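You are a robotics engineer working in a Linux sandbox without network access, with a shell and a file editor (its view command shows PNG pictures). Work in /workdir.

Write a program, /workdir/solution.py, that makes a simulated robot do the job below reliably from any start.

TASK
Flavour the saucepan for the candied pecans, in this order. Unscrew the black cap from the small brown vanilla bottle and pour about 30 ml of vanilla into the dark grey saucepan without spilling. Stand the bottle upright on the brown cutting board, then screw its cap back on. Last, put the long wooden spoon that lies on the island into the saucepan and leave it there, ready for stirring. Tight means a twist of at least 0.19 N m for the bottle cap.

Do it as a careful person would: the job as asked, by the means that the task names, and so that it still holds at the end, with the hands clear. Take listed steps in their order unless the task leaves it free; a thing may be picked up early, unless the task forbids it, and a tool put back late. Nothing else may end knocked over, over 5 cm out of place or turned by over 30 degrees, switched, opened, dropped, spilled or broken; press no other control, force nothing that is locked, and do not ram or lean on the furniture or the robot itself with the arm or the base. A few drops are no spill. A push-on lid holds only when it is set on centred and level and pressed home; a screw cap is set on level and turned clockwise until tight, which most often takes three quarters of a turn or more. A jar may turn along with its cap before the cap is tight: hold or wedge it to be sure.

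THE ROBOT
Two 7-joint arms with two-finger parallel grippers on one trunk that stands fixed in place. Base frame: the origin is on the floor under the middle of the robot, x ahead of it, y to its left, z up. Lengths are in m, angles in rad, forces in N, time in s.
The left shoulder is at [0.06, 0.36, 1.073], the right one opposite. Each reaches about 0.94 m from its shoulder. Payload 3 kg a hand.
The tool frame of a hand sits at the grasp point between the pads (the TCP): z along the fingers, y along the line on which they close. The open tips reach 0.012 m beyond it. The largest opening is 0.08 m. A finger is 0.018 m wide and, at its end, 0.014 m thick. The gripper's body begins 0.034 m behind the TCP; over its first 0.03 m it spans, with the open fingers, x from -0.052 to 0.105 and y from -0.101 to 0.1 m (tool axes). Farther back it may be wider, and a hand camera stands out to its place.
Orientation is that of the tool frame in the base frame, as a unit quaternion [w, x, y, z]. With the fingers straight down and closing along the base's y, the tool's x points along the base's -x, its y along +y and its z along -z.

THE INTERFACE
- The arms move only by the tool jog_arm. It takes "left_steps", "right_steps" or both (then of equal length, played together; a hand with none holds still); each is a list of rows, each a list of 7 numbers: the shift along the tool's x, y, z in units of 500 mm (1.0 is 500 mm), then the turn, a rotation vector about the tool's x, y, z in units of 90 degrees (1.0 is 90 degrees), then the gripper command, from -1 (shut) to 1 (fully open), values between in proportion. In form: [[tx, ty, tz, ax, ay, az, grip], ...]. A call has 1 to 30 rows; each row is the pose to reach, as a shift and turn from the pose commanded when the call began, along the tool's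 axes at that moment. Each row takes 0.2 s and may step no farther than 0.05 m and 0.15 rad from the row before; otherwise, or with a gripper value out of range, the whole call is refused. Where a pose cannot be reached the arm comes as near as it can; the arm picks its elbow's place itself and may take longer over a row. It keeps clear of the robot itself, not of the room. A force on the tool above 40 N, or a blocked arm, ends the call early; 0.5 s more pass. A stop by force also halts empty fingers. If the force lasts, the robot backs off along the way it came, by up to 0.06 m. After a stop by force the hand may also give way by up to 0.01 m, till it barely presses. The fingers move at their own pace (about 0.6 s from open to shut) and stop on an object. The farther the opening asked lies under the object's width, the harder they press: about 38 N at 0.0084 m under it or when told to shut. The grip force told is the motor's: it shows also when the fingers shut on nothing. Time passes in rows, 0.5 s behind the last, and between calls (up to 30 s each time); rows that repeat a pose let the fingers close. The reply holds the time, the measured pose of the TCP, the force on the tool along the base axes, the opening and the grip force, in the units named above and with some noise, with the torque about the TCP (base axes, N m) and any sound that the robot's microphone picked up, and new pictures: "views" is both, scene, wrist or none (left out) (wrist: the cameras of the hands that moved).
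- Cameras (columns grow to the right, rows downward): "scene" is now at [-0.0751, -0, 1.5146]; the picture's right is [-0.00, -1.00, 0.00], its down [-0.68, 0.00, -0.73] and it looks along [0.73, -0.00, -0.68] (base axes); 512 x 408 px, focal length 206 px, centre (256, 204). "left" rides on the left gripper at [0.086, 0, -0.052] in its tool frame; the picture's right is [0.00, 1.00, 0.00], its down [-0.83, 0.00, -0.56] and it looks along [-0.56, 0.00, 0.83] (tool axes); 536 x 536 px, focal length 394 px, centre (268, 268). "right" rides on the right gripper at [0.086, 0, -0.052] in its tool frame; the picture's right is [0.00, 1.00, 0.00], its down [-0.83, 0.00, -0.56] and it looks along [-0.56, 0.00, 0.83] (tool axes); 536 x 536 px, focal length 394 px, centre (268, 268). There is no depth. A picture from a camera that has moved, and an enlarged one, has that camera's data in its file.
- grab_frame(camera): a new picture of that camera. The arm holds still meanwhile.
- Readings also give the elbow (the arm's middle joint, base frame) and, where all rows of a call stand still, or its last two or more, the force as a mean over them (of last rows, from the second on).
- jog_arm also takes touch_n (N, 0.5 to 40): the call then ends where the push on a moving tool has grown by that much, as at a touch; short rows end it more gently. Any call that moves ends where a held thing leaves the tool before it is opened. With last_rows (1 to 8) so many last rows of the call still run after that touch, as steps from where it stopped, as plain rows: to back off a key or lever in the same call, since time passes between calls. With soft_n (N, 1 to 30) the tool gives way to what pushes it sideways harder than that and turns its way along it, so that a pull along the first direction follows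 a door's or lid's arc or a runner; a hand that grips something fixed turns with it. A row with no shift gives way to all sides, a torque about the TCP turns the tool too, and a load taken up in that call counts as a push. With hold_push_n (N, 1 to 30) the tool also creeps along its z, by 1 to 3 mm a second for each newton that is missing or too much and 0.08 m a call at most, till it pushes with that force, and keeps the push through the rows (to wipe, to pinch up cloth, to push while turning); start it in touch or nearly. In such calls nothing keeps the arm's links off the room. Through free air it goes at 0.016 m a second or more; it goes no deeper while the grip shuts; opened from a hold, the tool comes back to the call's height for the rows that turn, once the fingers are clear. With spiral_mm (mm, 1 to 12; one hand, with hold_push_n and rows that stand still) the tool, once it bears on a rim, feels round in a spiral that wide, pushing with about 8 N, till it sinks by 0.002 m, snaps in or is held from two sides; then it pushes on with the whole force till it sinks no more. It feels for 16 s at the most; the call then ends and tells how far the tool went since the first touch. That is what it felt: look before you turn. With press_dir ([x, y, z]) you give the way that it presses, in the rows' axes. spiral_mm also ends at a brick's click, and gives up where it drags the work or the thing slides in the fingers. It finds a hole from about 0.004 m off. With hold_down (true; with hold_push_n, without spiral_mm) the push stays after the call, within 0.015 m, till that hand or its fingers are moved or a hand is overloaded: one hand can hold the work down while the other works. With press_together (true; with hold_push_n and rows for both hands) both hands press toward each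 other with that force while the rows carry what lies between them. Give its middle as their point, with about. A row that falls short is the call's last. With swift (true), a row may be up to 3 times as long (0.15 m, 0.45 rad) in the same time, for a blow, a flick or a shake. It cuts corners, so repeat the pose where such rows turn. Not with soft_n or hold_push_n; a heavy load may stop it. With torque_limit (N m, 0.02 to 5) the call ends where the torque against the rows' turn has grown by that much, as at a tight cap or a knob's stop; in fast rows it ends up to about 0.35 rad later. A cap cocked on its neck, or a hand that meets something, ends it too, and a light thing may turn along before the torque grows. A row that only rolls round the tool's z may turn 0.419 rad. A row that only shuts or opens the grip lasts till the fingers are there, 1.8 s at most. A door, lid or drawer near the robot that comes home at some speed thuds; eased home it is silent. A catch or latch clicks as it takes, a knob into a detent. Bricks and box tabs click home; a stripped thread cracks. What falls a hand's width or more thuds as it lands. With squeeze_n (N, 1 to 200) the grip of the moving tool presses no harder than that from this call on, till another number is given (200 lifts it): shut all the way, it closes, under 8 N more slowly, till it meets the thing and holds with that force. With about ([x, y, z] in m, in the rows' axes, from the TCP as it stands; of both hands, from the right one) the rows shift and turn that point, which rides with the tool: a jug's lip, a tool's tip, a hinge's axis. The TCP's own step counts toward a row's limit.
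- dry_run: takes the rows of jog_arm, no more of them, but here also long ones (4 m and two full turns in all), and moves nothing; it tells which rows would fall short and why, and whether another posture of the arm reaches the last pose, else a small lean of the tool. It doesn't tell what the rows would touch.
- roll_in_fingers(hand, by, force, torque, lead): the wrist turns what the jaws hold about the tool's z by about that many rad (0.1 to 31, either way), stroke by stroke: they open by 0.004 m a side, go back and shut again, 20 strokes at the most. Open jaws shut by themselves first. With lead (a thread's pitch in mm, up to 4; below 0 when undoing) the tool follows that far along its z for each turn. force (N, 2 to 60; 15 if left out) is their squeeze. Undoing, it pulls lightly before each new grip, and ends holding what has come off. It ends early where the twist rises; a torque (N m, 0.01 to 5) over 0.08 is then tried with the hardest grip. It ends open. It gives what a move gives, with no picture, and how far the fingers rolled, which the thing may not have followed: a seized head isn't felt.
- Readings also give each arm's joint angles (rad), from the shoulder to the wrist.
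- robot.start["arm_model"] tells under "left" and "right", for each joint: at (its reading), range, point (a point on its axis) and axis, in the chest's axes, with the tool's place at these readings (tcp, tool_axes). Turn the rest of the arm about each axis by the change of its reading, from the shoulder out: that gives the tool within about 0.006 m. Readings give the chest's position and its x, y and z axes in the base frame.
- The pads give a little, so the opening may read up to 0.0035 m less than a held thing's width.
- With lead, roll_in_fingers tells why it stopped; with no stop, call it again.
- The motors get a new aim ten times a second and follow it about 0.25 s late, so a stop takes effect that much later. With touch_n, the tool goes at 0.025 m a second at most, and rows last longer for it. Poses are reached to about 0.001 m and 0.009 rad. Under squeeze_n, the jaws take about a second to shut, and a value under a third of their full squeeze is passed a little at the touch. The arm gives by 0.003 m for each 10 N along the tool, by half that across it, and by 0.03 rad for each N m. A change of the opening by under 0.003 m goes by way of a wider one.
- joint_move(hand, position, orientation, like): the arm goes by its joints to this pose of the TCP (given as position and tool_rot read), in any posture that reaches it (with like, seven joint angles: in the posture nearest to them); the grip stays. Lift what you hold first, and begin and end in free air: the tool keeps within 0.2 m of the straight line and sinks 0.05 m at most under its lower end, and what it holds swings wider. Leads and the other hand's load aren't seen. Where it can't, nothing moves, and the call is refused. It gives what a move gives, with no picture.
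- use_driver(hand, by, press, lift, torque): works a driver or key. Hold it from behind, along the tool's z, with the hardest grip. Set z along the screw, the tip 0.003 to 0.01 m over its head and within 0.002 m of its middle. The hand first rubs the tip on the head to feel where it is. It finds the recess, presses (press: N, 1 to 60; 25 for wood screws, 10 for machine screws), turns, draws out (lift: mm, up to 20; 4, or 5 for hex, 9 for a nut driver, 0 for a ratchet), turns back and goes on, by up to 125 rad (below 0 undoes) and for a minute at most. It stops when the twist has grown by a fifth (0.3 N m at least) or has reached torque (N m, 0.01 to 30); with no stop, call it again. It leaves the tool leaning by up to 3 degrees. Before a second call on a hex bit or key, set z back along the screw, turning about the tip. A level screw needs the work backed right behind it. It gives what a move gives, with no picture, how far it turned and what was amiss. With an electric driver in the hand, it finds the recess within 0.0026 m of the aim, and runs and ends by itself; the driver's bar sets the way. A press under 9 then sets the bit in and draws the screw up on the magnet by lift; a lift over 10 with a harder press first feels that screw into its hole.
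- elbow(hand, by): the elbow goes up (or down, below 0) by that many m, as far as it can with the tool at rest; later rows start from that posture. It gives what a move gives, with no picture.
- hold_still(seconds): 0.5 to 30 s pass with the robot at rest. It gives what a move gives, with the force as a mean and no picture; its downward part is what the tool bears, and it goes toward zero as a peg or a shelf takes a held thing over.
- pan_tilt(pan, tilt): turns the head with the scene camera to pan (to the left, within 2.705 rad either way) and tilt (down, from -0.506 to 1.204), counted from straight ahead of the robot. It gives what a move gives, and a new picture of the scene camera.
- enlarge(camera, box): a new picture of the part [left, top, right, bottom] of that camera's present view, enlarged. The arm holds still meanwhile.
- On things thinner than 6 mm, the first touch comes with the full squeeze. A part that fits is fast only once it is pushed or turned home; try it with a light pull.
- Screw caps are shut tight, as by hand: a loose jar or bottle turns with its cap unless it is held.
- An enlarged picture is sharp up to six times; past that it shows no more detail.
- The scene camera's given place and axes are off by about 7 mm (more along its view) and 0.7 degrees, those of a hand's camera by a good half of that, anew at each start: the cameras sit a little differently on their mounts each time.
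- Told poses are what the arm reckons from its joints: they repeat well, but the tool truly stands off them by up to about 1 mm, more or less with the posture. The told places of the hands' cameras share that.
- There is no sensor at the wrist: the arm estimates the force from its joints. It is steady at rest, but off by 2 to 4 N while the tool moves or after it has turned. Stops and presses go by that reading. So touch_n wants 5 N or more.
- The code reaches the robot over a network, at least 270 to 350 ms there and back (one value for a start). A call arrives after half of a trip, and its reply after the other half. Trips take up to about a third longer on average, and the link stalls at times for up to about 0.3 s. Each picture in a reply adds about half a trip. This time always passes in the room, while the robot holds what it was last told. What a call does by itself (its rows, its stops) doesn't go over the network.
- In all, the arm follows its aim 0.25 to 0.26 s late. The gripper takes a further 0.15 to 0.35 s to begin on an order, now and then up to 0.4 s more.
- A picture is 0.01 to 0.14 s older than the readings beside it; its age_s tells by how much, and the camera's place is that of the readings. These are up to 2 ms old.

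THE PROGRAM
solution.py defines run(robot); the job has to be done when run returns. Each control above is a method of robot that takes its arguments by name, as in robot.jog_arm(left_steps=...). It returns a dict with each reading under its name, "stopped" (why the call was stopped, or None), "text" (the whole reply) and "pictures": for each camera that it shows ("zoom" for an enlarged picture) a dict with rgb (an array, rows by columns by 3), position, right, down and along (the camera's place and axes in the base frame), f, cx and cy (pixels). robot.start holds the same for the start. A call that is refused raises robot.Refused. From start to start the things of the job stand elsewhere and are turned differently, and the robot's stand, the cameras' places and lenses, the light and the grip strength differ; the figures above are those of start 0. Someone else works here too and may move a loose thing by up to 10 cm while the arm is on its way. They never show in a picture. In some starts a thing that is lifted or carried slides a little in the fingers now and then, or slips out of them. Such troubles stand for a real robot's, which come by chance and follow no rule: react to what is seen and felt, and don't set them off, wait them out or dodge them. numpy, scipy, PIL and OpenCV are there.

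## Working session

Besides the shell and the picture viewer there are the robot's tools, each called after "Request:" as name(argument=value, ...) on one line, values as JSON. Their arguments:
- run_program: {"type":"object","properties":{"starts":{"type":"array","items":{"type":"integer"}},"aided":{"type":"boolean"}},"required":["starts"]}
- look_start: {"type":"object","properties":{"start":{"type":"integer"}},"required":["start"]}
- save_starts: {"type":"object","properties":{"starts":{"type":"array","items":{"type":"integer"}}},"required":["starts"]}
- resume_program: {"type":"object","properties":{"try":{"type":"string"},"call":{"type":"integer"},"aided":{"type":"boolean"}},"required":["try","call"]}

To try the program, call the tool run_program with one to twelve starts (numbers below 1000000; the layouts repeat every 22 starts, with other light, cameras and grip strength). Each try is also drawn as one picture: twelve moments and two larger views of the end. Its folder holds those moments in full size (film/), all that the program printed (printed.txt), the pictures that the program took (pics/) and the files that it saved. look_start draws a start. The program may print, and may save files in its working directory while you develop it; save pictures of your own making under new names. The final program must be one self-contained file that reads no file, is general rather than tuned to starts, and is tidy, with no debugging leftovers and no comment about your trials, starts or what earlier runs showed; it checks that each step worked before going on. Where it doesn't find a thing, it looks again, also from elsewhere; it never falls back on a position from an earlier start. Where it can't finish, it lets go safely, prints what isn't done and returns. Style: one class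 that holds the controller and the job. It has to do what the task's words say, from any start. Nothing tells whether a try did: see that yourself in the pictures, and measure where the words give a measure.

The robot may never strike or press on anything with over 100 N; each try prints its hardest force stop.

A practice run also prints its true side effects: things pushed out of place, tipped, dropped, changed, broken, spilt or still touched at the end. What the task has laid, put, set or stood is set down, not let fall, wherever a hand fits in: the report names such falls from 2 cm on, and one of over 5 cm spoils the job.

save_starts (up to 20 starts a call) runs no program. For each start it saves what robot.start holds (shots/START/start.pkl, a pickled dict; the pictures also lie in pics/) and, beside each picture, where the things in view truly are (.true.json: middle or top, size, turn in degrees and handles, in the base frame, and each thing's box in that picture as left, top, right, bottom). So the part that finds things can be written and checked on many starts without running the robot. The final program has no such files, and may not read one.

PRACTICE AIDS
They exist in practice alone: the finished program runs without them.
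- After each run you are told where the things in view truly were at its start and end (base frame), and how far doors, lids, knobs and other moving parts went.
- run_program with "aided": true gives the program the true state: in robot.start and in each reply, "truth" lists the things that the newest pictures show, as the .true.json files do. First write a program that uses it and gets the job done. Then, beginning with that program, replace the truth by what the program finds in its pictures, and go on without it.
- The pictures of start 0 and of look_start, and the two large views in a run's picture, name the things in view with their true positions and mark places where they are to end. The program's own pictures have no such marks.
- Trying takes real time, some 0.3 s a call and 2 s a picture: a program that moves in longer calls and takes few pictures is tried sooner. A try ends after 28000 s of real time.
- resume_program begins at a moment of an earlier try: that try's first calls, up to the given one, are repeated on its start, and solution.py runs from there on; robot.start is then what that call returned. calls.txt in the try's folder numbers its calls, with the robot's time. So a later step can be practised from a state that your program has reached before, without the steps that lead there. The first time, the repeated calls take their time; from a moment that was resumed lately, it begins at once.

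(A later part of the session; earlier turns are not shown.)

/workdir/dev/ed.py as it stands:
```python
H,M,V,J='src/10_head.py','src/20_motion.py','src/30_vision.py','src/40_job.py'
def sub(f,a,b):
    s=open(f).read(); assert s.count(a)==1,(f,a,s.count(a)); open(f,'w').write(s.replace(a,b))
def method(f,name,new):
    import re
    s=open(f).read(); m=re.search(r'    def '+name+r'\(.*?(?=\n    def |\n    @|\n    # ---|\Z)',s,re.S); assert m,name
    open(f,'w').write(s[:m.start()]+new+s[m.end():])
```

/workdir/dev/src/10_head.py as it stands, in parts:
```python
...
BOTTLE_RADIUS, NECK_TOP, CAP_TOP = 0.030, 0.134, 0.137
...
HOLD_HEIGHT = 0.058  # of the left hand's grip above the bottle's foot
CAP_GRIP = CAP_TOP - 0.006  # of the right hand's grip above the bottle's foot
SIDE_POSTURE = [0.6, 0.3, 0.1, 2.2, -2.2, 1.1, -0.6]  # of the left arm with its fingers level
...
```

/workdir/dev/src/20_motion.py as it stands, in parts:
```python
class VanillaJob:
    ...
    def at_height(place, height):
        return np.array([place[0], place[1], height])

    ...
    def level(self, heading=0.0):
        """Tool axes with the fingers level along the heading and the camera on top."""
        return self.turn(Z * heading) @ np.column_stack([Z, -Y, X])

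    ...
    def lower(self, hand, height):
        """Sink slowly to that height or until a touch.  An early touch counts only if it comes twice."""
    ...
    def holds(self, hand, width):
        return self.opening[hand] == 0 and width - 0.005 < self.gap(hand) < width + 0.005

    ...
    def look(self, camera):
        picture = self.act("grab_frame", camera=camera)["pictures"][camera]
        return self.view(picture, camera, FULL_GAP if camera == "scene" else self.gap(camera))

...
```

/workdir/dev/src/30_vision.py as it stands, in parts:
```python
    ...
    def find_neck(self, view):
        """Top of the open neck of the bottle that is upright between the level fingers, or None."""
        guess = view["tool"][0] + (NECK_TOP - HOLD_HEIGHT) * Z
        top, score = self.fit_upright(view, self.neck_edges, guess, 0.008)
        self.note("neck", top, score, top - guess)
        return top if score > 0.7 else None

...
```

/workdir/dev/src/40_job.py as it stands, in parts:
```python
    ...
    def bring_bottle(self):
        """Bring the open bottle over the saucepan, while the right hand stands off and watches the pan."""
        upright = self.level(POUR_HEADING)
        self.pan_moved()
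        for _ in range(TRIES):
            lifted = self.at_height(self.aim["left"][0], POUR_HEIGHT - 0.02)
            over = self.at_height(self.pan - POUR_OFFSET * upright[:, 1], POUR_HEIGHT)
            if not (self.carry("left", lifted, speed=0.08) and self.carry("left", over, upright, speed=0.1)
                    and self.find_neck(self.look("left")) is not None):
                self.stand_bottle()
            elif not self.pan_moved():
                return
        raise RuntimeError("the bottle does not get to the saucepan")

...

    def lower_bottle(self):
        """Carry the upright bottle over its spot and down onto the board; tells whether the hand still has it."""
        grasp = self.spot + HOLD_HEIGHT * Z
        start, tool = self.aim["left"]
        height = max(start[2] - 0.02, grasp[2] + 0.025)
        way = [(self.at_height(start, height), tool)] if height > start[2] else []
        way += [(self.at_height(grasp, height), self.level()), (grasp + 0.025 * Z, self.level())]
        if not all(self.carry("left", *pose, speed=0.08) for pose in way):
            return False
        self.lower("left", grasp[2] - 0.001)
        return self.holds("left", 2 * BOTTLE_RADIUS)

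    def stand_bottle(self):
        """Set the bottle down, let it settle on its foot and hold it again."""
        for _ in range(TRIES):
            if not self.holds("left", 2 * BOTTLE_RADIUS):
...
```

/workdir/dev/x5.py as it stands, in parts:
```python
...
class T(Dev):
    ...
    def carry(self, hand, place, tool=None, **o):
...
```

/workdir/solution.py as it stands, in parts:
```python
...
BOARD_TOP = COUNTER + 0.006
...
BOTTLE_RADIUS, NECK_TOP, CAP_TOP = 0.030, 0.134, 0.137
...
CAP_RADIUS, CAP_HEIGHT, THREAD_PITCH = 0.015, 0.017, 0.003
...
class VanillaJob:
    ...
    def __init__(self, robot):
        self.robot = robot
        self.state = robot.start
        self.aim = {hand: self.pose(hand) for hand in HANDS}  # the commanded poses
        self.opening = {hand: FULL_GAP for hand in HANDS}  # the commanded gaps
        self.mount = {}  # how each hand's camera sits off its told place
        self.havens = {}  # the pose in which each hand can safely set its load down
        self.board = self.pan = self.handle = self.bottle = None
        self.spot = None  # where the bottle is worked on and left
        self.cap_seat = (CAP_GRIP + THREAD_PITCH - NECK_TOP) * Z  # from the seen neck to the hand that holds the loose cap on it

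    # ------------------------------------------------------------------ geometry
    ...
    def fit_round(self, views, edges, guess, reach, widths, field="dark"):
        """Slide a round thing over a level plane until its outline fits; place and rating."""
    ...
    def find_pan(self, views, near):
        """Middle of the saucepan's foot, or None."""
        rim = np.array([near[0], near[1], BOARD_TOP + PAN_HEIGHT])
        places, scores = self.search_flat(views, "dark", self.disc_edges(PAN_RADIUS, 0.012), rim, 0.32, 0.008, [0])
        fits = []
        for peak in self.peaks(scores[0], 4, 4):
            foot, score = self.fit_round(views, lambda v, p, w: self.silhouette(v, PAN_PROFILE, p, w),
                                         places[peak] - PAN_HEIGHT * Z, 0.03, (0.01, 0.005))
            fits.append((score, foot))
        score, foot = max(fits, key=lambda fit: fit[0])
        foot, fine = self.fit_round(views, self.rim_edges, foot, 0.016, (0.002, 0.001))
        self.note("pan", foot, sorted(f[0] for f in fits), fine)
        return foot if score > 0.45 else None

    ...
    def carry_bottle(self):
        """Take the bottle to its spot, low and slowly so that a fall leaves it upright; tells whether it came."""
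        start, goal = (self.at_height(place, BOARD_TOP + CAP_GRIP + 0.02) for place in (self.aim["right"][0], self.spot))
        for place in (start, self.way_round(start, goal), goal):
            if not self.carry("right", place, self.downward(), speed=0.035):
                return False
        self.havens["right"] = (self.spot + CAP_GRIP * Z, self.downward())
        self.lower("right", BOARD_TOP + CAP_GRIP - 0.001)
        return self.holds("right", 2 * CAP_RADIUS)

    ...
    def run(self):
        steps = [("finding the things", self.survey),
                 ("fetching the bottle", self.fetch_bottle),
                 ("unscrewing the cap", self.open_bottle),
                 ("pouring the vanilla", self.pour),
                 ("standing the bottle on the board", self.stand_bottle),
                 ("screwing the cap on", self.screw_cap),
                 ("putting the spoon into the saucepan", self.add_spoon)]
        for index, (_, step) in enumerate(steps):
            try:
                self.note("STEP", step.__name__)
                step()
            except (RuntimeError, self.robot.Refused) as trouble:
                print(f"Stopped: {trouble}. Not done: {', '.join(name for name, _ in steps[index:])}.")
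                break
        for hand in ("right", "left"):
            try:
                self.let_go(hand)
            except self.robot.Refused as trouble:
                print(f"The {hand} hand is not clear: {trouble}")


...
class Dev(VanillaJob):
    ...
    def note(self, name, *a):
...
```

View /tmp/a.png

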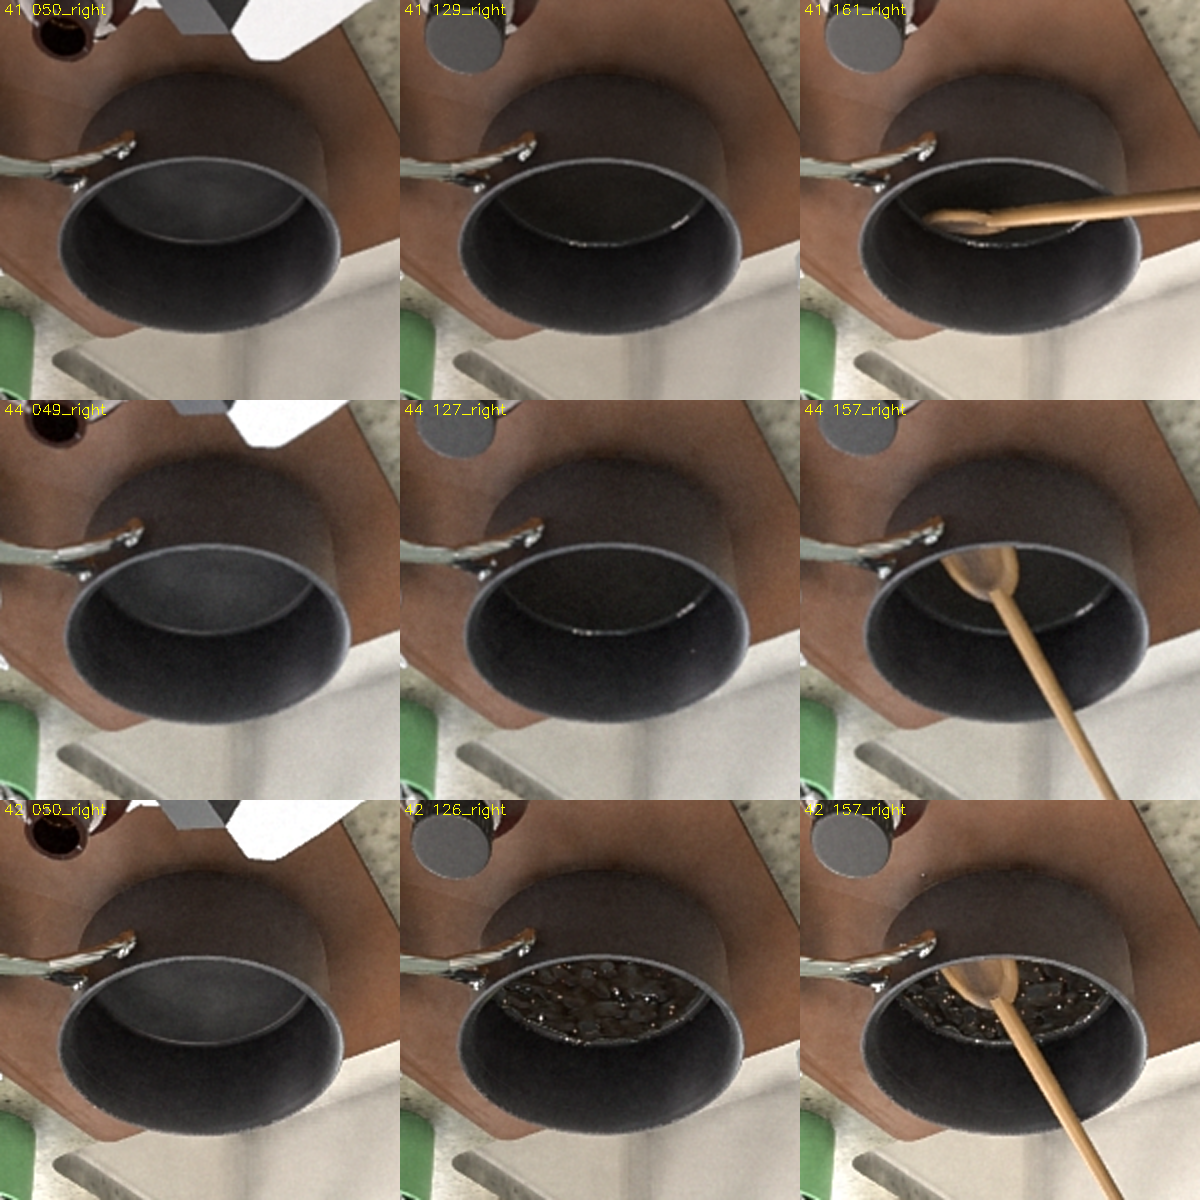

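```bash
cd /workdir/dev && cat > /tmp/e.py <<'EOF'
from ed import *
sub(J,'''            if not (self.carry("left", lifted, speed=0.08) and self.carry("left", over, upright, speed=0.1)
                    and self.find_neck(self.look("left")) is not None):
''','''            if not all(self.carry("left", *pose, speed=0.08) and self.find_neck(self.look("left")) is not None
                       for pose in ((lifted, self.level()), (over, upright))):
''')
method(J,'lower_bottle','''    def lower_bottle(self):
        """Carry the upright bottle over its spot and down onto the board; tells whether the hand still has it."""
        grasp = self.spot + HOLD_HEIGHT * Z
        start, tool = self.aim["left"]
        height = max(start[2] - 0.02, grasp[2] + 0.025)
        way = [(self.at_height(grasp, height), self.level())]
        if height > start[2]:
            way.insert(0, (self.at_height(start, height), tool))
        elif height > grasp[2] + MOST_SLIDE:
            way.append((grasp + MOST_SLIDE * Z, self.level()))
        if not all(self.carry("left", *pose, speed=0.08) for pose in way):
            return False
        self.lower("left", grasp[2] - 0.001)
        return self.holds("left", 2 * BOTTLE_RADIUS)
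''')
sub(H,'''CAP_GRIP = CAP_TOP''','''MOST_SLIDE = 0.055  # the bottle cannot slide farther down and still be held
CAP_GRIP = CAP_TOP''')
EOF
PYTHONPATH=. python3 /tmp/e.py; ./ev 021_start2 72 77 q | cut -c1-400; ./ev 030_start34 10 24 | cut -c1-250; grep -h "changed by as much" ../runs/0{22,29,30}_*/dev.txt | cut -c1-170 | awk '{print $1,$5,$6,$9,$10,$11,$12}' | head -60
```

```text
[72] t=146.6 w=1073(+298.9) hold_still {seconds: 12.0}
[73] t=152.0 w=1142(+69.2) jog_arm {left_steps: 23} p=[0.6872,0.3031,1.1276] gap=0.0592 F=[2.5,-1.7,-1.2] Tz=0.17 q=[0.293,0.023,-0.04,2.265,-2.178,0.986,-0.668]
   # STEP stand_bottle
[74] t=154.3 w=1149(+7.0) jog_arm {left_steps: 7} p=[0.6878,0.3033,1.1271] gap=0.0592 F=[1.8,-3.1,2.6] Tz=0.47 q=[0.227,-0.03,-0.106,2.285,-2.848,0.707,-0.229] left hand out of reach,approached as far as the arm can: row 7 (row 7: joint 5 at its end (1 is at the shoulder); short by 0.0 m and 0.07 rad)
[75] t=155.8 w=1153(+3.9) jog_arm {left_steps: 4} p=[0.6878,0.3031,1.1267] gap=0.0592 F=[3.1,-3.8,-0.8] Tz=0.45 q=[0.616,-0.033,-0.494,2.286,-2.862,0.709,-0.23] left hand out of reach,approached as far as the arm can: row 3 (row 3: joint 5 at its end (1 is at the shoulder); short by 0.001 m and 0.052 rad)
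[76] t=157.4 w=1159(+5.8) jog_arm {left_steps: 4} p=[0.6871,0.3019,1.1271] gap=0.0592 F=[1.4,-5.3,-1.9] Tz=0.63 q=[0.614,-0.037,-0.49,2.288,-2.859,0.709,-0.234] left hand out of reach,approached as far as the arm can: row 4 (row 4: joint 5 at its end (1 is at the shoulder); short by 0.001 m and 0.052 rad)
[77] t=159.2 w=1163(+5.0) jog_arm {left_steps: 4} p=[0.6872,0.3007,1.1277] gap=0.0592 F=[2.0,-3.7,-1.6] Tz=0.37 q=[0.614,-0.037,-0.49,2.281,-2.852,0.695,-0.239] left hand out of reach,approached as far as the arm can: row 4 (row 4: joint 5 at its end (1 is at the shoulder); short by 0.001 m and 0.052 rad)
[10] t=20.9 jog_arm {right_steps: 7} p=[0.7335,-0.2289,1.0458] gap=0.0601 F=[0.6,-0.6,-1.2] Tz=-0.07
[11] t=22.8 jog_arm {right_steps: 1} p=[0.7335,-0.2288,1.0458] gap=0.0297 F=[0.5,-1.2,-1.2] Tz=-0.01
[12] t=25.4 jog_arm {right_steps: 6} p=[0.734,-0.2288,1.0721] gap=0.0 F=[0.3,-0.9,1.1] Tz=-0.19 stopped in row 6 (right hand): the held thing left the tool; 
[13] t=27.1 jog_arm {right_steps: 1} p=[0.734,-0.2289,1.072] gap=0.0604 F=[0.2,-1.6,1.0] Tz=-0.19
[14] t=28.9 jog_arm {right_steps: 5} p=[0.7337,-0.2291,1.1647] gap=0.0604 F=[0.1,-1.7,-1.9] Tz=-0.04
[15] t=31.4 jog_arm {right_steps: 8} p=[0.5577,-0.2286,1.2933] gap=0.0604 F=[0.8,-0.8,-0.6] Tz=-0.17
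[16] t=31.4 grab_frame {camera: right}
      true: bottle [0.732,-0.228,0.982] y117 t0 | pan [0.798,0.039,0.988] y-80 t0 | spoon [0.6,0.08,0.921] y90 t0 | cap [0.732,-0.228,1.044] y117 t0
   # bottle [ 0.733  -0.2258  0.915 ] [0.2364 0.2459 0.2986 0.3113 0.3455 0.9269] ERR [1.  2.2 0. ]
   # fallen [ 0.733  -0.2273  0.9835] [0. 0. 1.] 1.2254 0.9043 0.7948 ERR [1.  0.7 1.5]
[17] t=40.5 jog_arm {right_steps: 8} p=[0.7503,-0.228,1.1521] gap=0.0604 F=[0.6,1.1,0.5] Tz=0.0
[18] t=40.5 grab_frame {camera: right}
      true: bottle [0.732,-0.228,0.982] y117 t0 | pan [0.798,0.039,0.988] y-80 t0 | spoon [0.6,0.08,0.921] y90 t0 | cap [0.732,-0.228,1.044] y117 t0
   # cap [ 0.733  -0.2273  1.052 ] 0.8763 0.0107 ERR [ 1.   0.8 -0.5]
[19] t=43.4 jog_arm {right_steps: 6} p=[0.7322,-0.2276,1.0876] gap=0.0604 F=[1.0,-0.9,-1.4] Tz=-0.09
[20] t=43.4 grab_frame {camera: right}
      true: bottle [0.732,-0.228,0.982] y117 t0 | pan [0.798,0.039,0.988] y-80 t0 | spoon [0.6,0.08,0.921] y90 t0 | cap [0.732,-0.228,1.044] y117 t0
   # cap [ 0.7332 -0.2277  1.052 ] 0.8494 0.0981 ERR [ 1.2  0.3 -0.5]
[21] t=46.4 jog_arm {right_steps: 7} p=[0.7328,-0.2273,1.0466] gap=0.0604 F=[-0.4,-1.3,0.1] Tz=-0.03
[22] t=48.1 jog_arm {right_steps: 1} p=[0.7327,-0.2273,1.0469] gap=0.0297 F=[0.3,-1.8,0.1] Tz=-0.04
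[23] t=50.1 jog_arm {right_steps: 6} p=[0.7327,-0.2276,1.0721] gap=0.0297 F=[0.1,1.3,-5.2] Tz=-0.07
[24] t=53.8 jog_arm {right_steps: 14} p=[0.7259,-0.1498,1.0718] gap=0.0297 F=[1.1,-0.9,-2.1] Tz=-0.01
[102] {'left_steps': 14, p=[0.5364, 0.1238, 0.9266] gap=0.0347
# -0.0004 0.0026] row 14 (left hand):
[100] {'right_steps': 11, p=[0.7181, -0.0801, 1.0655] gap=0.0295
# 0.001 -0.002 in row 6 (right
[101] {'right_steps': 8, p=[0.7181, -0.0799, 1.0655] gap=0.0295
# 0.001 -0.0018 in row 5 (right
[126] {'left_steps': 14, p=[0.5998, 0.0301, 0.9273] gap=0.0347
# -0.0004 0.0033] row 14 (left hand):
[80] {'right_steps': 11, p=[0.6667, -0.0739, 1.0651] gap=0.0295
# 0.0001 0.0124] row 8 (right hand):
[81] {'right_steps': 8, p=[0.6667, -0.0738, 1.0651] gap=0.0295
# 0.0002 0.0124] row 5 (right hand):
[106] {'left_steps': 14, p=[0.5227, 0.162, 0.927] gap=0.0348
# 0.0001 0.003 in row 14 (left
[70] {'left_steps': 13, p=[0.6784, 0.0235, 0.981] gap=0.0591
# -0.0004 0.003 in row 13 (left
[102] {'left_steps': 14, p=[0.5493, 0.1409, 0.9278] gap=0.0353
# 0.0003 0.0038] row 14 (left hand):
[102] {'left_steps': 14, p=[0.5795, 0.3033, 0.9271] gap=0.0348
# 0.0002 0.0031] row 14 (left hand):
[115] {'left_steps': 14, p=[0.4561, 0.1692, 0.9272] gap=0.0355
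# 0.0002 -0.0002 in row 14 (left
[80] {'right_steps': 11, p=[0.6201, -0.023, 1.0651] gap=0.0295
# 0.0004 0.0126] row 7 (right hand):
[81] {'right_steps': 8, p=[0.6201, -0.0229, 1.0651] gap=0.0295
# 0.0005 0.0126] row 4 (right hand):
[106] {'left_steps': 14, p=[0.4799, 0.2418, 0.9271] gap=0.0348
# 0.0002 0.0031] row 14 (left hand):
[103] {'left_steps': 14, p=[0.5518, 0.0945, 0.9275] gap=0.0353
# 0.0002 -0.0003 in row 14 (left
[80] {'right_steps': 11, p=[0.7213, -0.0211, 1.0644] gap=0.0294
# 0.0002 0.0125] row 8 (right hand):
[115] {'left_steps': 14, p=[0.5916, 0.1019, 0.9275] gap=0.0351
# 0.0004 0.0035] row 14 (left hand):
[61] {'left_steps': 13, p=[0.6765, 0.0286, 0.9956] gap=0.058
# 0.0006 -0.0003 in row 7 (left
[62] {'left_steps': 10, p=[0.6764, 0.0286, 0.9956] gap=0.058
# 0.0005 -0.0003 in row 4 (left
[82] {'right_steps': 11, p=[0.7217, -0.0678, 1.0655] gap=0.0297
# 0.0002 0.013 in row 8 (right
[83] {'right_steps': 8, p=[0.7217, -0.0676, 1.0655] gap=0.0297
# 0.0004 0.013 in row 4 (right
[107] {'left_steps': 14, p=[0.6013, 0.0868, 0.9272] gap=0.0354
# 0.0001 0.0032] row 14 (left hand):
[118] {'left_steps': 14, p=[0.5989, 0.0365, 0.9271] gap=0.0356
# 0. 0.0031] row 14 (left hand):
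[50] {'left_steps': 13, p=[0.6739, -0.0271, 1.0066] gap=0.0589
# 0.0001 0.0286] row 4 (left hand):
[51] {'left_steps': 14, p=[0.6736, -0.0271, 1.0066] gap=0.0589
# 0.0001 0.0286] row 4 (left hand):
[103] {'right_steps': 11, p=[0.6748, -0.0287, 1.0652] gap=0.0296
# 0.0006 -0.001 in row 8 (right
[104] {'right_steps': 8, p=[0.6749, -0.0283, 1.0651] gap=0.0296
# 0.0007 -0.0006 in row 5 (right
[130] {'left_steps': 14, p=[0.5512, 0.0822, 0.9275] gap=0.0351
# -0.0001 0.0035] row 14 (left hand):
[108] {'left_steps': 14, p=[0.5261, 0.1344, 0.9273] gap=0.0347
# 0.0004 -0.0001 in row 14 (left
[83] {'right_steps': 11, p=[0.6668, 0.0246, 1.0643] gap=0.0294
# 0.0001 -0.0001 in row 8 (right
```

```bash
cd /workdir/dev && python3 - <<'EOF'
from ed import *
sub(J,"for pose in ((lifted, self.level()), (over, upright))):","for pose in ((lifted, None), (over, upright))):")
EOF
for s in 39 35 34; do grep -B1 -A1 roll_in_fingers ../runs/030_start$s/dev.txt | sed 's/ q=\[[^]]*\]//; s/ w=[^ ]*//' | cut -c1-520; echo; done; ./ev 030_start39 14 33 | grep -v true | cut -c1-150; ./ev 030_start39 76 95 | grep true | cut -c1-200
```

```text
   # seat [-0.0003  0.0003 -0.0012] 
[84] t=178.5 roll_in_fingers {'hand': 'right', 'by': 1.9, 'force': 38, 'torque': 0.38, 'lead': 3.0} p=[0.6771, -0.0739, 1.0525] gap=0.0444 F=[3.2, -5.8, 0.9] Tz=0.06 fingers rolled: 1.902 strokes: 2
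[85] t=182.5 jog_arm {'right_steps': 16} p=[0.6771, -0.075, 1.0511] gap=0.0453 F=[0.6, -0.2, -0.8] Tz=0.05
[86] t=190.2 roll_in_fingers {'hand': 'right', 'by': 1.9, 'force': 38, 'torque': 0.38, 'lead': 3.0} p=[0.676, -0.0734, 1.0509] gap=0.0458 F=[-1.5, -8.9, -0.7] Tz=0.18 fingers rolled: 1.902 strokes: 2
[87] t=194.2 jog_arm {'right_steps': 16} p=[0.6777, -0.0743, 1.0511] gap=0.0458 F=[1.0, 0.0, -1.0] Tz=0.02
[88] t=209.3 roll_in_fingers {'hand': 'right', 'by': 1.9, 'force': 38, 'torque': 0.38, 'lead': 3.0} p=[0.677, -0.0738, 1.0505] gap=0.0462 F=[-0.5, -2.2, -1.7] Tz=0.13 fingers rolled: 0.716 strokes: 2 stopped: the twist at the wrist rose to the torque asked for
   # tight 4.52 

   # seat [-0.0006  0.0008 -0.0001] 
[83] t=179.0 roll_in_fingers {'hand': 'right', 'by': 1.9, 'force': 38, 'torque': 0.38, 'lead': 3.0} p=[0.6649, -0.0226, 1.0521] gap=0.0455 F=[3.7, 1.8, 1.3] Tz=-0.21 fingers rolled: 1.902 strokes: 2
[84] t=183.1 jog_arm {'right_steps': 16} p=[0.6658, -0.0215, 1.0517] gap=0.0455 F=[0.1, -0.9, -2.0] Tz=0.05
[85] t=190.8 roll_in_fingers {'hand': 'right', 'by': 1.9, 'force': 38, 'torque': 0.38, 'lead': 3.0} p=[0.6656, -0.0208, 1.0514] gap=0.0448 F=[4.9, 4.3, 0.6] Tz=-0.05 fingers rolled: 1.902 strokes: 2
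[86] t=194.8 jog_arm {'right_steps': 16} p=[0.6637, -0.0196, 1.0526] gap=0.0444 F=[-4.6, 5.4, -2.2] Tz=-0.11
[87] t=202.6 roll_in_fingers {'hand': 'right', 'by': 1.9, 'force': 38, 'torque': 0.38, 'lead': 3.0} p=[0.6648, -0.0211, 1.0506] gap=0.0455 F=[1.4, 2.0, 1.0] Tz=-0.11 fingers rolled: 1.902 strokes: 2
[88] t=206.7 jog_arm {'right_steps': 16} p=[0.6657, -0.0221, 1.0502] gap=0.0455 F=[-1.8, 0.3, -2.6] Tz=-0.01
[89] t=221.9 roll_in_fingers {'hand': 'right', 'by': 1.9, 'force': 38, 'torque': 0.38, 'lead': 3.0} p=[0.6649, -0.0214, 1.05] gap=0.0465 F=[1.6, 0.5, -1.4] Tz=0.0 fingers rolled: 0.716 strokes: 2 stopped: the twist at the wrist rose to the torque asked for
   # tight 6.422 

   # seat [-0.0004 -0.      0.0005] 
[94] t=209.4 roll_in_fingers {'hand': 'right', 'by': 1.9, 'force': 38, 'torque': 0.38, 'lead': 3.0} p=[0.7171, -0.0725, 1.0518] gap=0.0455 F=[-2.0, -1.4, -2.7] Tz=-0.11 fingers rolled: 1.902 strokes: 2
[95] t=213.5 jog_arm {'right_steps': 16} p=[0.7168, -0.0722, 1.052] gap=0.0455 F=[0.8, -0.3, -0.5] Tz=-0.3
[96] t=221.2 roll_in_fingers {'hand': 'right', 'by': 1.9, 'force': 38, 'torque': 0.38, 'lead': 3.0} p=[0.7172, -0.0724, 1.0509] gap=0.0455 F=[-1.2, 0.8, -1.7] Tz=0.04 fingers rolled: 1.902 strokes: 2
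[97] t=225.3 jog_arm {'right_steps': 16} p=[0.717, -0.0722, 1.0511] gap=0.0455 F=[0.7, 0.5, 1.0] Tz=-0.03
[98] t=240.3 roll_in_fingers {'hand': 'right', 'by': 1.9, 'force': 38, 'torque': 0.38, 'lead': 3.0} p=[0.7168, -0.0725, 1.051] gap=0.0455 F=[0.4, 0.0, 0.3] Tz=-0.15 fingers rolled: 0.733 strokes: 2 stopped: the twist at the wrist rose to the torque asked for
   # tight 4.537 

[14] t=30.8 jog_arm {right_steps: 16} p=[0.6729,-0.0742,1.0716] gap=0.0299 F=[-1.6,-0.1,-3.6] Tz=-0.1
[15] t=33.8 jog_arm {right_steps: 11,touch_n: 7} p=[0.6728,-0.0743,1.0517] gap=0.0299 F=[1.5,0.4,0.8] Tz=-0.02
[16] t=35.8 jog_arm {left_steps: 6} p=[0.6033,-0.0739,0.9992] gap=0.08 F=[-0.6,-1.1,0.5] Tz=0.27
[17] t=38.4 jog_arm {left_steps: 9} p=[0.6731,-0.0744,0.9792] gap=0.08 F=[-3.5,-2.1,-0.4] Tz=0.41
[18] t=40.4 jog_arm {left_steps: 1} p=[0.6731,-0.0742,0.9791] gap=0.0591 F=[-3.3,-4.9,0.2] Tz=0.45
   # STEP open_bottle
[19] t=42.0 jog_arm {right_steps: 1} p=[0.6728,-0.074,1.0505] gap=0.0419 F=[0.9,1.1,1.6] Tz=0.07
[20] t=44.6 jog_arm {right_steps: 9} p=[0.6728,-0.0741,1.0517] gap=0.0419 F=[0.5,-4.1,0.5] Tz=0.12
[21] t=46.5 jog_arm {right_steps: 1} p=[0.6725,-0.0746,1.052] gap=0.0299 F=[0.1,-5.7,0.1] Tz=0.12
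[22] t=50.5 jog_arm {right_steps: 16} p=[0.6721,-0.0732,1.0532] gap=0.0299 F=[1.5,8.0,3.3] Tz=-0.02
[23] t=51.9 jog_arm {right_steps: 1} p=[0.6731,-0.0743,1.0521] gap=0.0419 F=[1.2,5.2,3.2] Tz=-0.02
[24] t=55.9 jog_arm {right_steps: 16} p=[0.673,-0.0741,1.0527] gap=0.0419 F=[1.5,-4.9,1.1] Tz=0.09
[25] t=57.8 jog_arm {right_steps: 1} p=[0.6726,-0.0744,1.0526] gap=0.0297 F=[0.4,-4.6,0.6] Tz=0.09
[26] t=61.8 jog_arm {right_steps: 16} p=[0.6724,-0.0732,1.0538] gap=0.0297 F=[0.4,6.2,1.2] Tz=0.06
[27] t=63.2 jog_arm {right_steps: 1} p=[0.6727,-0.0742,1.0537] gap=0.0416 F=[2.5,6.2,1.7] Tz=0.08
[28] t=67.2 jog_arm {right_steps: 16} p=[0.673,-0.0744,1.0533] gap=0.0416 F=[0.2,-4.0,0.4] Tz=0.08
[29] t=69.1 jog_arm {right_steps: 1} p=[0.6726,-0.0748,1.053] gap=0.0294 F=[-0.5,-4.2,0.8] Tz=0.05
[30] t=73.1 jog_arm {right_steps: 16} p=[0.6724,-0.0735,1.0542] gap=0.0292 F=[2.2,7.3,1.8] Tz=0.1
[31] t=75.5 jog_arm {right_steps: 8,touch_n: 12} p=[0.6728,-0.0743,1.0702] gap=0.0292 F=[-0.7,-1.3,-0.1] Tz=-0.11
[32] t=77.1 jog_arm {right_steps: 4} p=[0.6728,-0.0742,1.0944] gap=0.0292 F=[-0.8,0.4,0.2] Tz=-0.09
[33] t=77.1 grab_frame {camera: left}
   # neck [ 0.6726 -0.0738  1.0539] 0.9416 [ 0.0003 -0.0003 -0.0015] ERR [ 1.6  0.2 -1.1]
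      true: bottle [0.676,-0.074,0.988] y173 t0 | pan [0.748,0.039,0.988] y-80 t0 | spoon [0.527,0.124,0.921] y-85 t0 | cap [0.573,-0.123,1.303] y135 t25
      true: bottle [0.682,-0.084,0.988] y162 t0 | pan [0.748,0.039,0.988] y-80 t0 | spoon [0.527,0.124,0.921] y-85 t0 | cap [0.682,-0.084,1.05] y-150 t0
```

```bash
cd /workdir/dev && ./ev 030_start39 73 95 | cut -c1-220; ./ev 030_start37 98 117 | cut -c1-220
```

```text
[73] t=151.0 jog_arm {left_steps: 18} p=[0.6734,-0.0742,1.1066] gap=0.0591 F=[-2.5,-1.7,-1.6] Tz=0.42
[74] t=153.6 jog_arm {left_steps: 9} p=[0.6733,-0.0737,1.0045] gap=0.0591 F=[-2.2,-0.5,-3.1] Tz=0.27
[75] t=157.0 jog_arm {left_steps: 13,touch_n: 7} p=[0.673,-0.0741,0.9798] gap=0.0591 F=[-1.2,-0.5,2.1] Tz=0.16
[76] t=159.1 jog_arm {left_steps: 1} p=[0.673,-0.074,0.9797] gap=0.0651 F=[-1.8,1.0,-0.1] Tz=0.02
[77] t=160.3 jog_arm {left_steps: 1} p=[0.673,-0.074,0.9797] gap=0.08 F=[-1.3,-0.2,0.3] Tz=-0.03
[78] t=161.3 jog_arm {left_steps: 1} p=[0.6732,-0.0741,0.9784] gap=0.08 F=[-1.3,-1.0,0.4] Tz=0.05
[79] t=163.2 jog_arm {left_steps: 1} p=[0.6733,-0.0739,0.9785] gap=0.0591 F=[-1.3,-0.8,0.7] Tz=-0.07
   # STEP screw_cap
[80] t=163.2 grab_frame {camera: left}
      true: bottle [0.676,-0.074,0.988] y173 t0 | pan [0.748,0.039,0.988] y-80 t0 | spoon [0.527,0.124,0.921] y-85 t0 | cap [0.573,-0.123,1.303] y135 t25
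   # neck [ 0.6767 -0.0735  1.0538] 0.9595 [ 0.0042 -0.0003 -0.001 ] ERR [ 0.7  0.5 -1.2]
[81] t=166.2 jog_arm {right_steps: 8} p=[0.6772,-0.0738,1.0995] gap=0.0292 F=[-1.2,0.2,-0.5] Tz=0.02
[82] t=167.8 jog_arm {right_steps: 4} p=[0.6774,-0.0736,1.0721] gap=0.0292 F=[-1.6,0.1,1.2] Tz=-0.05
[83] t=170.8 jog_arm {right_steps: 11,touch_n: 7} p=[0.677,-0.0733,1.0535] gap=0.0292 F=[0.9,1.6,2.6] Tz=0.04
   # seat [-0.0003  0.0003 -0.0012]
[84] t=178.5 roll_in_fingers {hand: right,by: 1.9,force: 38,torque: 0.38,lead: 3.0} p=[0.6771,-0.0739,1.0525] gap=0.0444 F=[3.2,-5.8,0.9] Tz=0.06 fingers rolled: 1.902 strokes: 2
[85] t=182.5 jog_arm {right_steps: 16} p=[0.6771,-0.075,1.0511] gap=0.0453 F=[0.6,-0.2,-0.8] Tz=0.05
[86] t=190.2 roll_in_fingers {hand: right,by: 1.9,force: 38,torque: 0.38,lead: 3.0} p=[0.676,-0.0734,1.0509] gap=0.0458 F=[-1.5,-8.9,-0.7] Tz=0.18 fingers rolled: 1.902 strokes: 2
[87] t=194.2 jog_arm {right_steps: 16} p=[0.6777,-0.0743,1.0511] gap=0.0458 F=[1.0,0.0,-1.0] Tz=0.02
[88] t=209.3 roll_in_fingers {hand: right,by: 1.9,force: 38,torque: 0.38,lead: 3.0} p=[0.677,-0.0738,1.0505] gap=0.0462 F=[-0.5,-2.2,-1.7] Tz=0.13 fingers rolled: 0.716 strokes: 2 stopped: the twist at the wrist rose to 
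   # tight 4.52
[89] t=211.3 jog_arm {right_steps: 6} p=[0.677,-0.0739,1.1182] gap=0.0453 F=[0.6,-1.2,-0.9] Tz=0.06
[90] t=213.0 jog_arm {left_steps: 1} p=[0.6734,-0.0741,0.9795] gap=0.0651 F=[-0.6,-2.0,-0.6] Tz=-0.03
[91] t=214.4 jog_arm {left_steps: 1} p=[0.6736,-0.0738,0.9788] gap=0.08 F=[-0.3,-1.2,-0.9] Tz=0.02
[92] t=217.0 jog_arm {left_steps: 9} p=[0.6034,-0.0735,0.9992] gap=0.08 F=[-0.7,-0.1,-1.1] Tz=-0.04
[93] t=219.4 jog_arm {left_steps: 8} p=[0.5636,0.0463,1.1648] gap=0.08 F=[0.2,-2.2,0.0] Tz=-0.05
[94] t=219.4 grab_frame {camera: right}
      true: bottle [0.682,-0.084,0.988] y162 t0 | pan [0.748,0.039,0.988] y-80 t0 | spoon [0.527,0.124,0.921] y-85 t0 | cap [0.682,-0.084,1.05] y-150 t0
   # cap [ 0.6844 -0.0815  1.058 ] 0.7963 0.0127 ERR [ 2.4  2.5 -0.5]
   # STEP add_spoon
[95] t=221.5 jog_arm {right_steps: 4} p=[0.6765,-0.0739,1.1651] gap=0.0453 F=[0.1,-1.1,-0.7] Tz=0.0
[98] t=199.4 jog_arm {left_steps: 1} p=[0.673,-0.0275,0.9789] gap=0.08 F=[-1.1,0.0,0.0] Tz=-0.17 stops so far: 3,the hardest at 41 N
[99] t=201.5 jog_arm {left_steps: 1} p=[0.6729,-0.0278,0.9792] gap=0.0589 F=[-1.1,0.1,-0.1] Tz=-0.11 stops so far: 3,the hardest at 41 N
   # STEP screw_cap
[100] t=201.5 grab_frame {camera: left}
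      true: bottle [0.676,-0.028,0.988] y-7 t0 | pan [0.748,0.089,0.988] y-80 t0 | spoon [0.55,0.13,0.921] y90 t0 | cap [0.575,-0.073,1.303] y-40 t26
   # neck [ 0.6773 -0.0289  1.0537] 0.9651 [ 0.0035  0.0003 -0.0017] ERR [ 1.3 -0.9 -1.3]
[101] t=204.6 jog_arm {right_steps: 8} p=[0.6748,-0.0286,1.1] gap=0.0296 F=[-0.9,-0.3,0.4] Tz=-0.24 stops so far: 3,the hardest at 41 N
[102] t=206.2 jog_arm {right_steps: 4} p=[0.6749,-0.0289,1.0729] gap=0.0296 F=[-1.2,-0.1,1.8] Tz=-0.16 stops so far: 3,the hardest at 41 N
[103] t=208.6 jog_arm {right_steps: 11,touch_n: 7} p=[0.6748,-0.0287,1.0652] gap=0.0296 F=[0.3,-0.9,-0.5] Tz=0.07 stops so far: 3,the hardest at 41 N stopped in row 8 (right hand): the force on the tool changed by as muc
[104] t=210.5 jog_arm {right_steps: 8,touch_n: 7} p=[0.6749,-0.0283,1.0651] gap=0.0296 F=[0.3,-1.2,2.4] Tz=0.07 stops so far: 3,the hardest at 41 N stopped in row 5 (right hand): the force on the tool changed by as much 
[105] t=213.6 jog_arm {right_steps: 3,hold_push_n: 8,spiral_mm: 5} p=[0.676,-0.0284,1.0547] gap=0.0296 F=[0.9,0.4,2.4] Tz=-0.05 the right tool went since the first touch: [0.0009,-0.0001,-0.0103] stops so far: 3,the hard
   # seat [ 0.0018 -0.0007 -0.0002]
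[106] t=221.1 roll_in_fingers {hand: right,by: 1.9,force: 38,torque: 0.38,lead: 3.0} p=[0.6765,-0.0282,1.0536] gap=0.0455 F=[-2.8,3.3,-0.3] Tz=0.24 stops so far: 3,the hardest at 41 N fingers rolled: 1.902 strokes: 2
[107] t=225.1 jog_arm {right_steps: 16} p=[0.6759,-0.0283,1.0536] gap=0.0455 F=[-1.1,0.0,0.8] Tz=-0.14 stops so far: 3,the hardest at 41 N
[108] t=232.8 roll_in_fingers {hand: right,by: 1.9,force: 38,torque: 0.38,lead: 3.0} p=[0.6762,-0.028,1.0525] gap=0.0455 F=[-2.8,1.8,0.6] Tz=0.17 stops so far: 3,the hardest at 41 N fingers rolled: 1.902 strokes: 2
[109] t=236.8 jog_arm {right_steps: 16} p=[0.6758,-0.0284,1.0527] gap=0.0455 F=[-1.3,1.4,0.9] Tz=-0.11 stops so far: 3,the hardest at 41 N
[110] t=251.9 roll_in_fingers {hand: right,by: 1.9,force: 38,torque: 0.38,lead: 3.0} p=[0.6761,-0.0283,1.0527] gap=0.0455 F=[-1.0,0.0,0.6] Tz=-0.05 stops so far: 3,the hardest at 41 N fingers rolled: 0.716 strokes: 2 sto
   # tight 4.52
[111] t=253.9 jog_arm {right_steps: 6} p=[0.6763,-0.0289,1.118] gap=0.0455 F=[-0.3,0.3,1.0] Tz=0.08 stops so far: 3,the hardest at 41 N
[112] t=255.8 jog_arm {left_steps: 1} p=[0.6728,-0.0279,0.9792] gap=0.065 F=[0.4,-1.4,0.2] Tz=-0.16 stops so far: 3,the hardest at 41 N
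[113] t=257.0 jog_arm {left_steps: 1} p=[0.6728,-0.0279,0.9793] gap=0.08 F=[0.2,-0.9,0.3] Tz=0.0 stops so far: 3,the hardest at 41 N
[114] t=259.6 jog_arm {left_steps: 9} p=[0.6032,-0.0282,0.999] gap=0.08 F=[0.1,-1.0,-0.5] Tz=-0.21 stops so far: 3,the hardest at 41 N
[115] t=262.0 jog_arm {left_steps: 8} p=[0.5626,0.0927,1.1649] gap=0.08 F=[-0.2,0.1,-0.5] Tz=-0.36 stops so far: 3,the hardest at 41 N
[116] t=262.0 grab_frame {camera: right}
      true: bottle [0.683,-0.038,0.988] y-19 t0 | pan [0.748,0.089,0.988] y-80 t0 | spoon [0.55,0.13,0.921] y90 t0 | cap [0.683,-0.038,1.05] y34 t0
   # cap [ 0.6829 -0.0381  1.058 ] 0.6421 0.1021 ERR [-0.1 -0.1 -0.5]
   # STEP add_spoon
[117] t=264.1 jog_arm {right_steps: 4} p=[0.676,-0.0285,1.1644] gap=0.0455 F=[-0.4,0.8,0.6] Tz=0.01 stops so far: 3,the hardest at 41 N
```

```bash
cd /workdir/dev && cat > /tmp/e.py <<'EOF'
from ed import *
sub(M,'''        self.cap_seat = (CAP_GRIP + THREAD_PITCH - NECK_TOP) * Z  # from the seen neck to the hand that holds the loose cap on it
''','''        self.cap_seat = (CAP_GRIP + THREAD_PITCH - NECK_TOP) * Z  # from the seen neck to the grip on its loose cap
''')
sub(V,'''        foot, fine = self.fit_round(views, self.rim_edges, foot, 0.016, (0.002, 0.001))
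        self.note("pan", foot, sorted(f[0] for f in fits), fine)
''','''        foot, _ = self.fit_round(views, self.rim_edges, foot, 0.016, (0.002, 0.001))
        self.note("pan", foot, sorted(f[0] for f in fits))
''')
sub(J,'''        start, goal = (self.at_height(place, BOARD_TOP + CAP_GRIP + 0.02) for place in (self.aim["right"][0], self.spot))
''','''        goal = self.spot + (CAP_GRIP + 0.02) * Z
        start = self.at_height(self.aim["right"][0], goal[2])
''')
sub(J,'''            except (RuntimeError, self.robot.Refused) as trouble:
''','''            except Exception as trouble:  # whatever went wrong, the hands have to let go safely
''')
EOF
PYTHONPATH=. python3 /tmp/e.py; ./build final; awk 'length>120{print FILENAME": "FNR": "length}' ../solution.py; wc ../solution.py; python3 -m pyflakes ../solution.py 2>&1 | head; python3 - <<'EOF'
import re
s=open('/workdir/solution.py').read()
for n in re.findall(r'def (\w+)',s)+re.findall(r'\b([A-Z_]{3,})\b(?=[^\n]*=)',s[:s.index('class ')]):
    if len(re.findall(r'\b'+n+r'\b',s))<2: print('unused',n)
EOF
./build
```

```text
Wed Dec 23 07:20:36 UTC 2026
 1116  6879 60218 ../solution.py
python3.13: No module named pyflakes
unused __init__
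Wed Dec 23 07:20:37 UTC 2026
```

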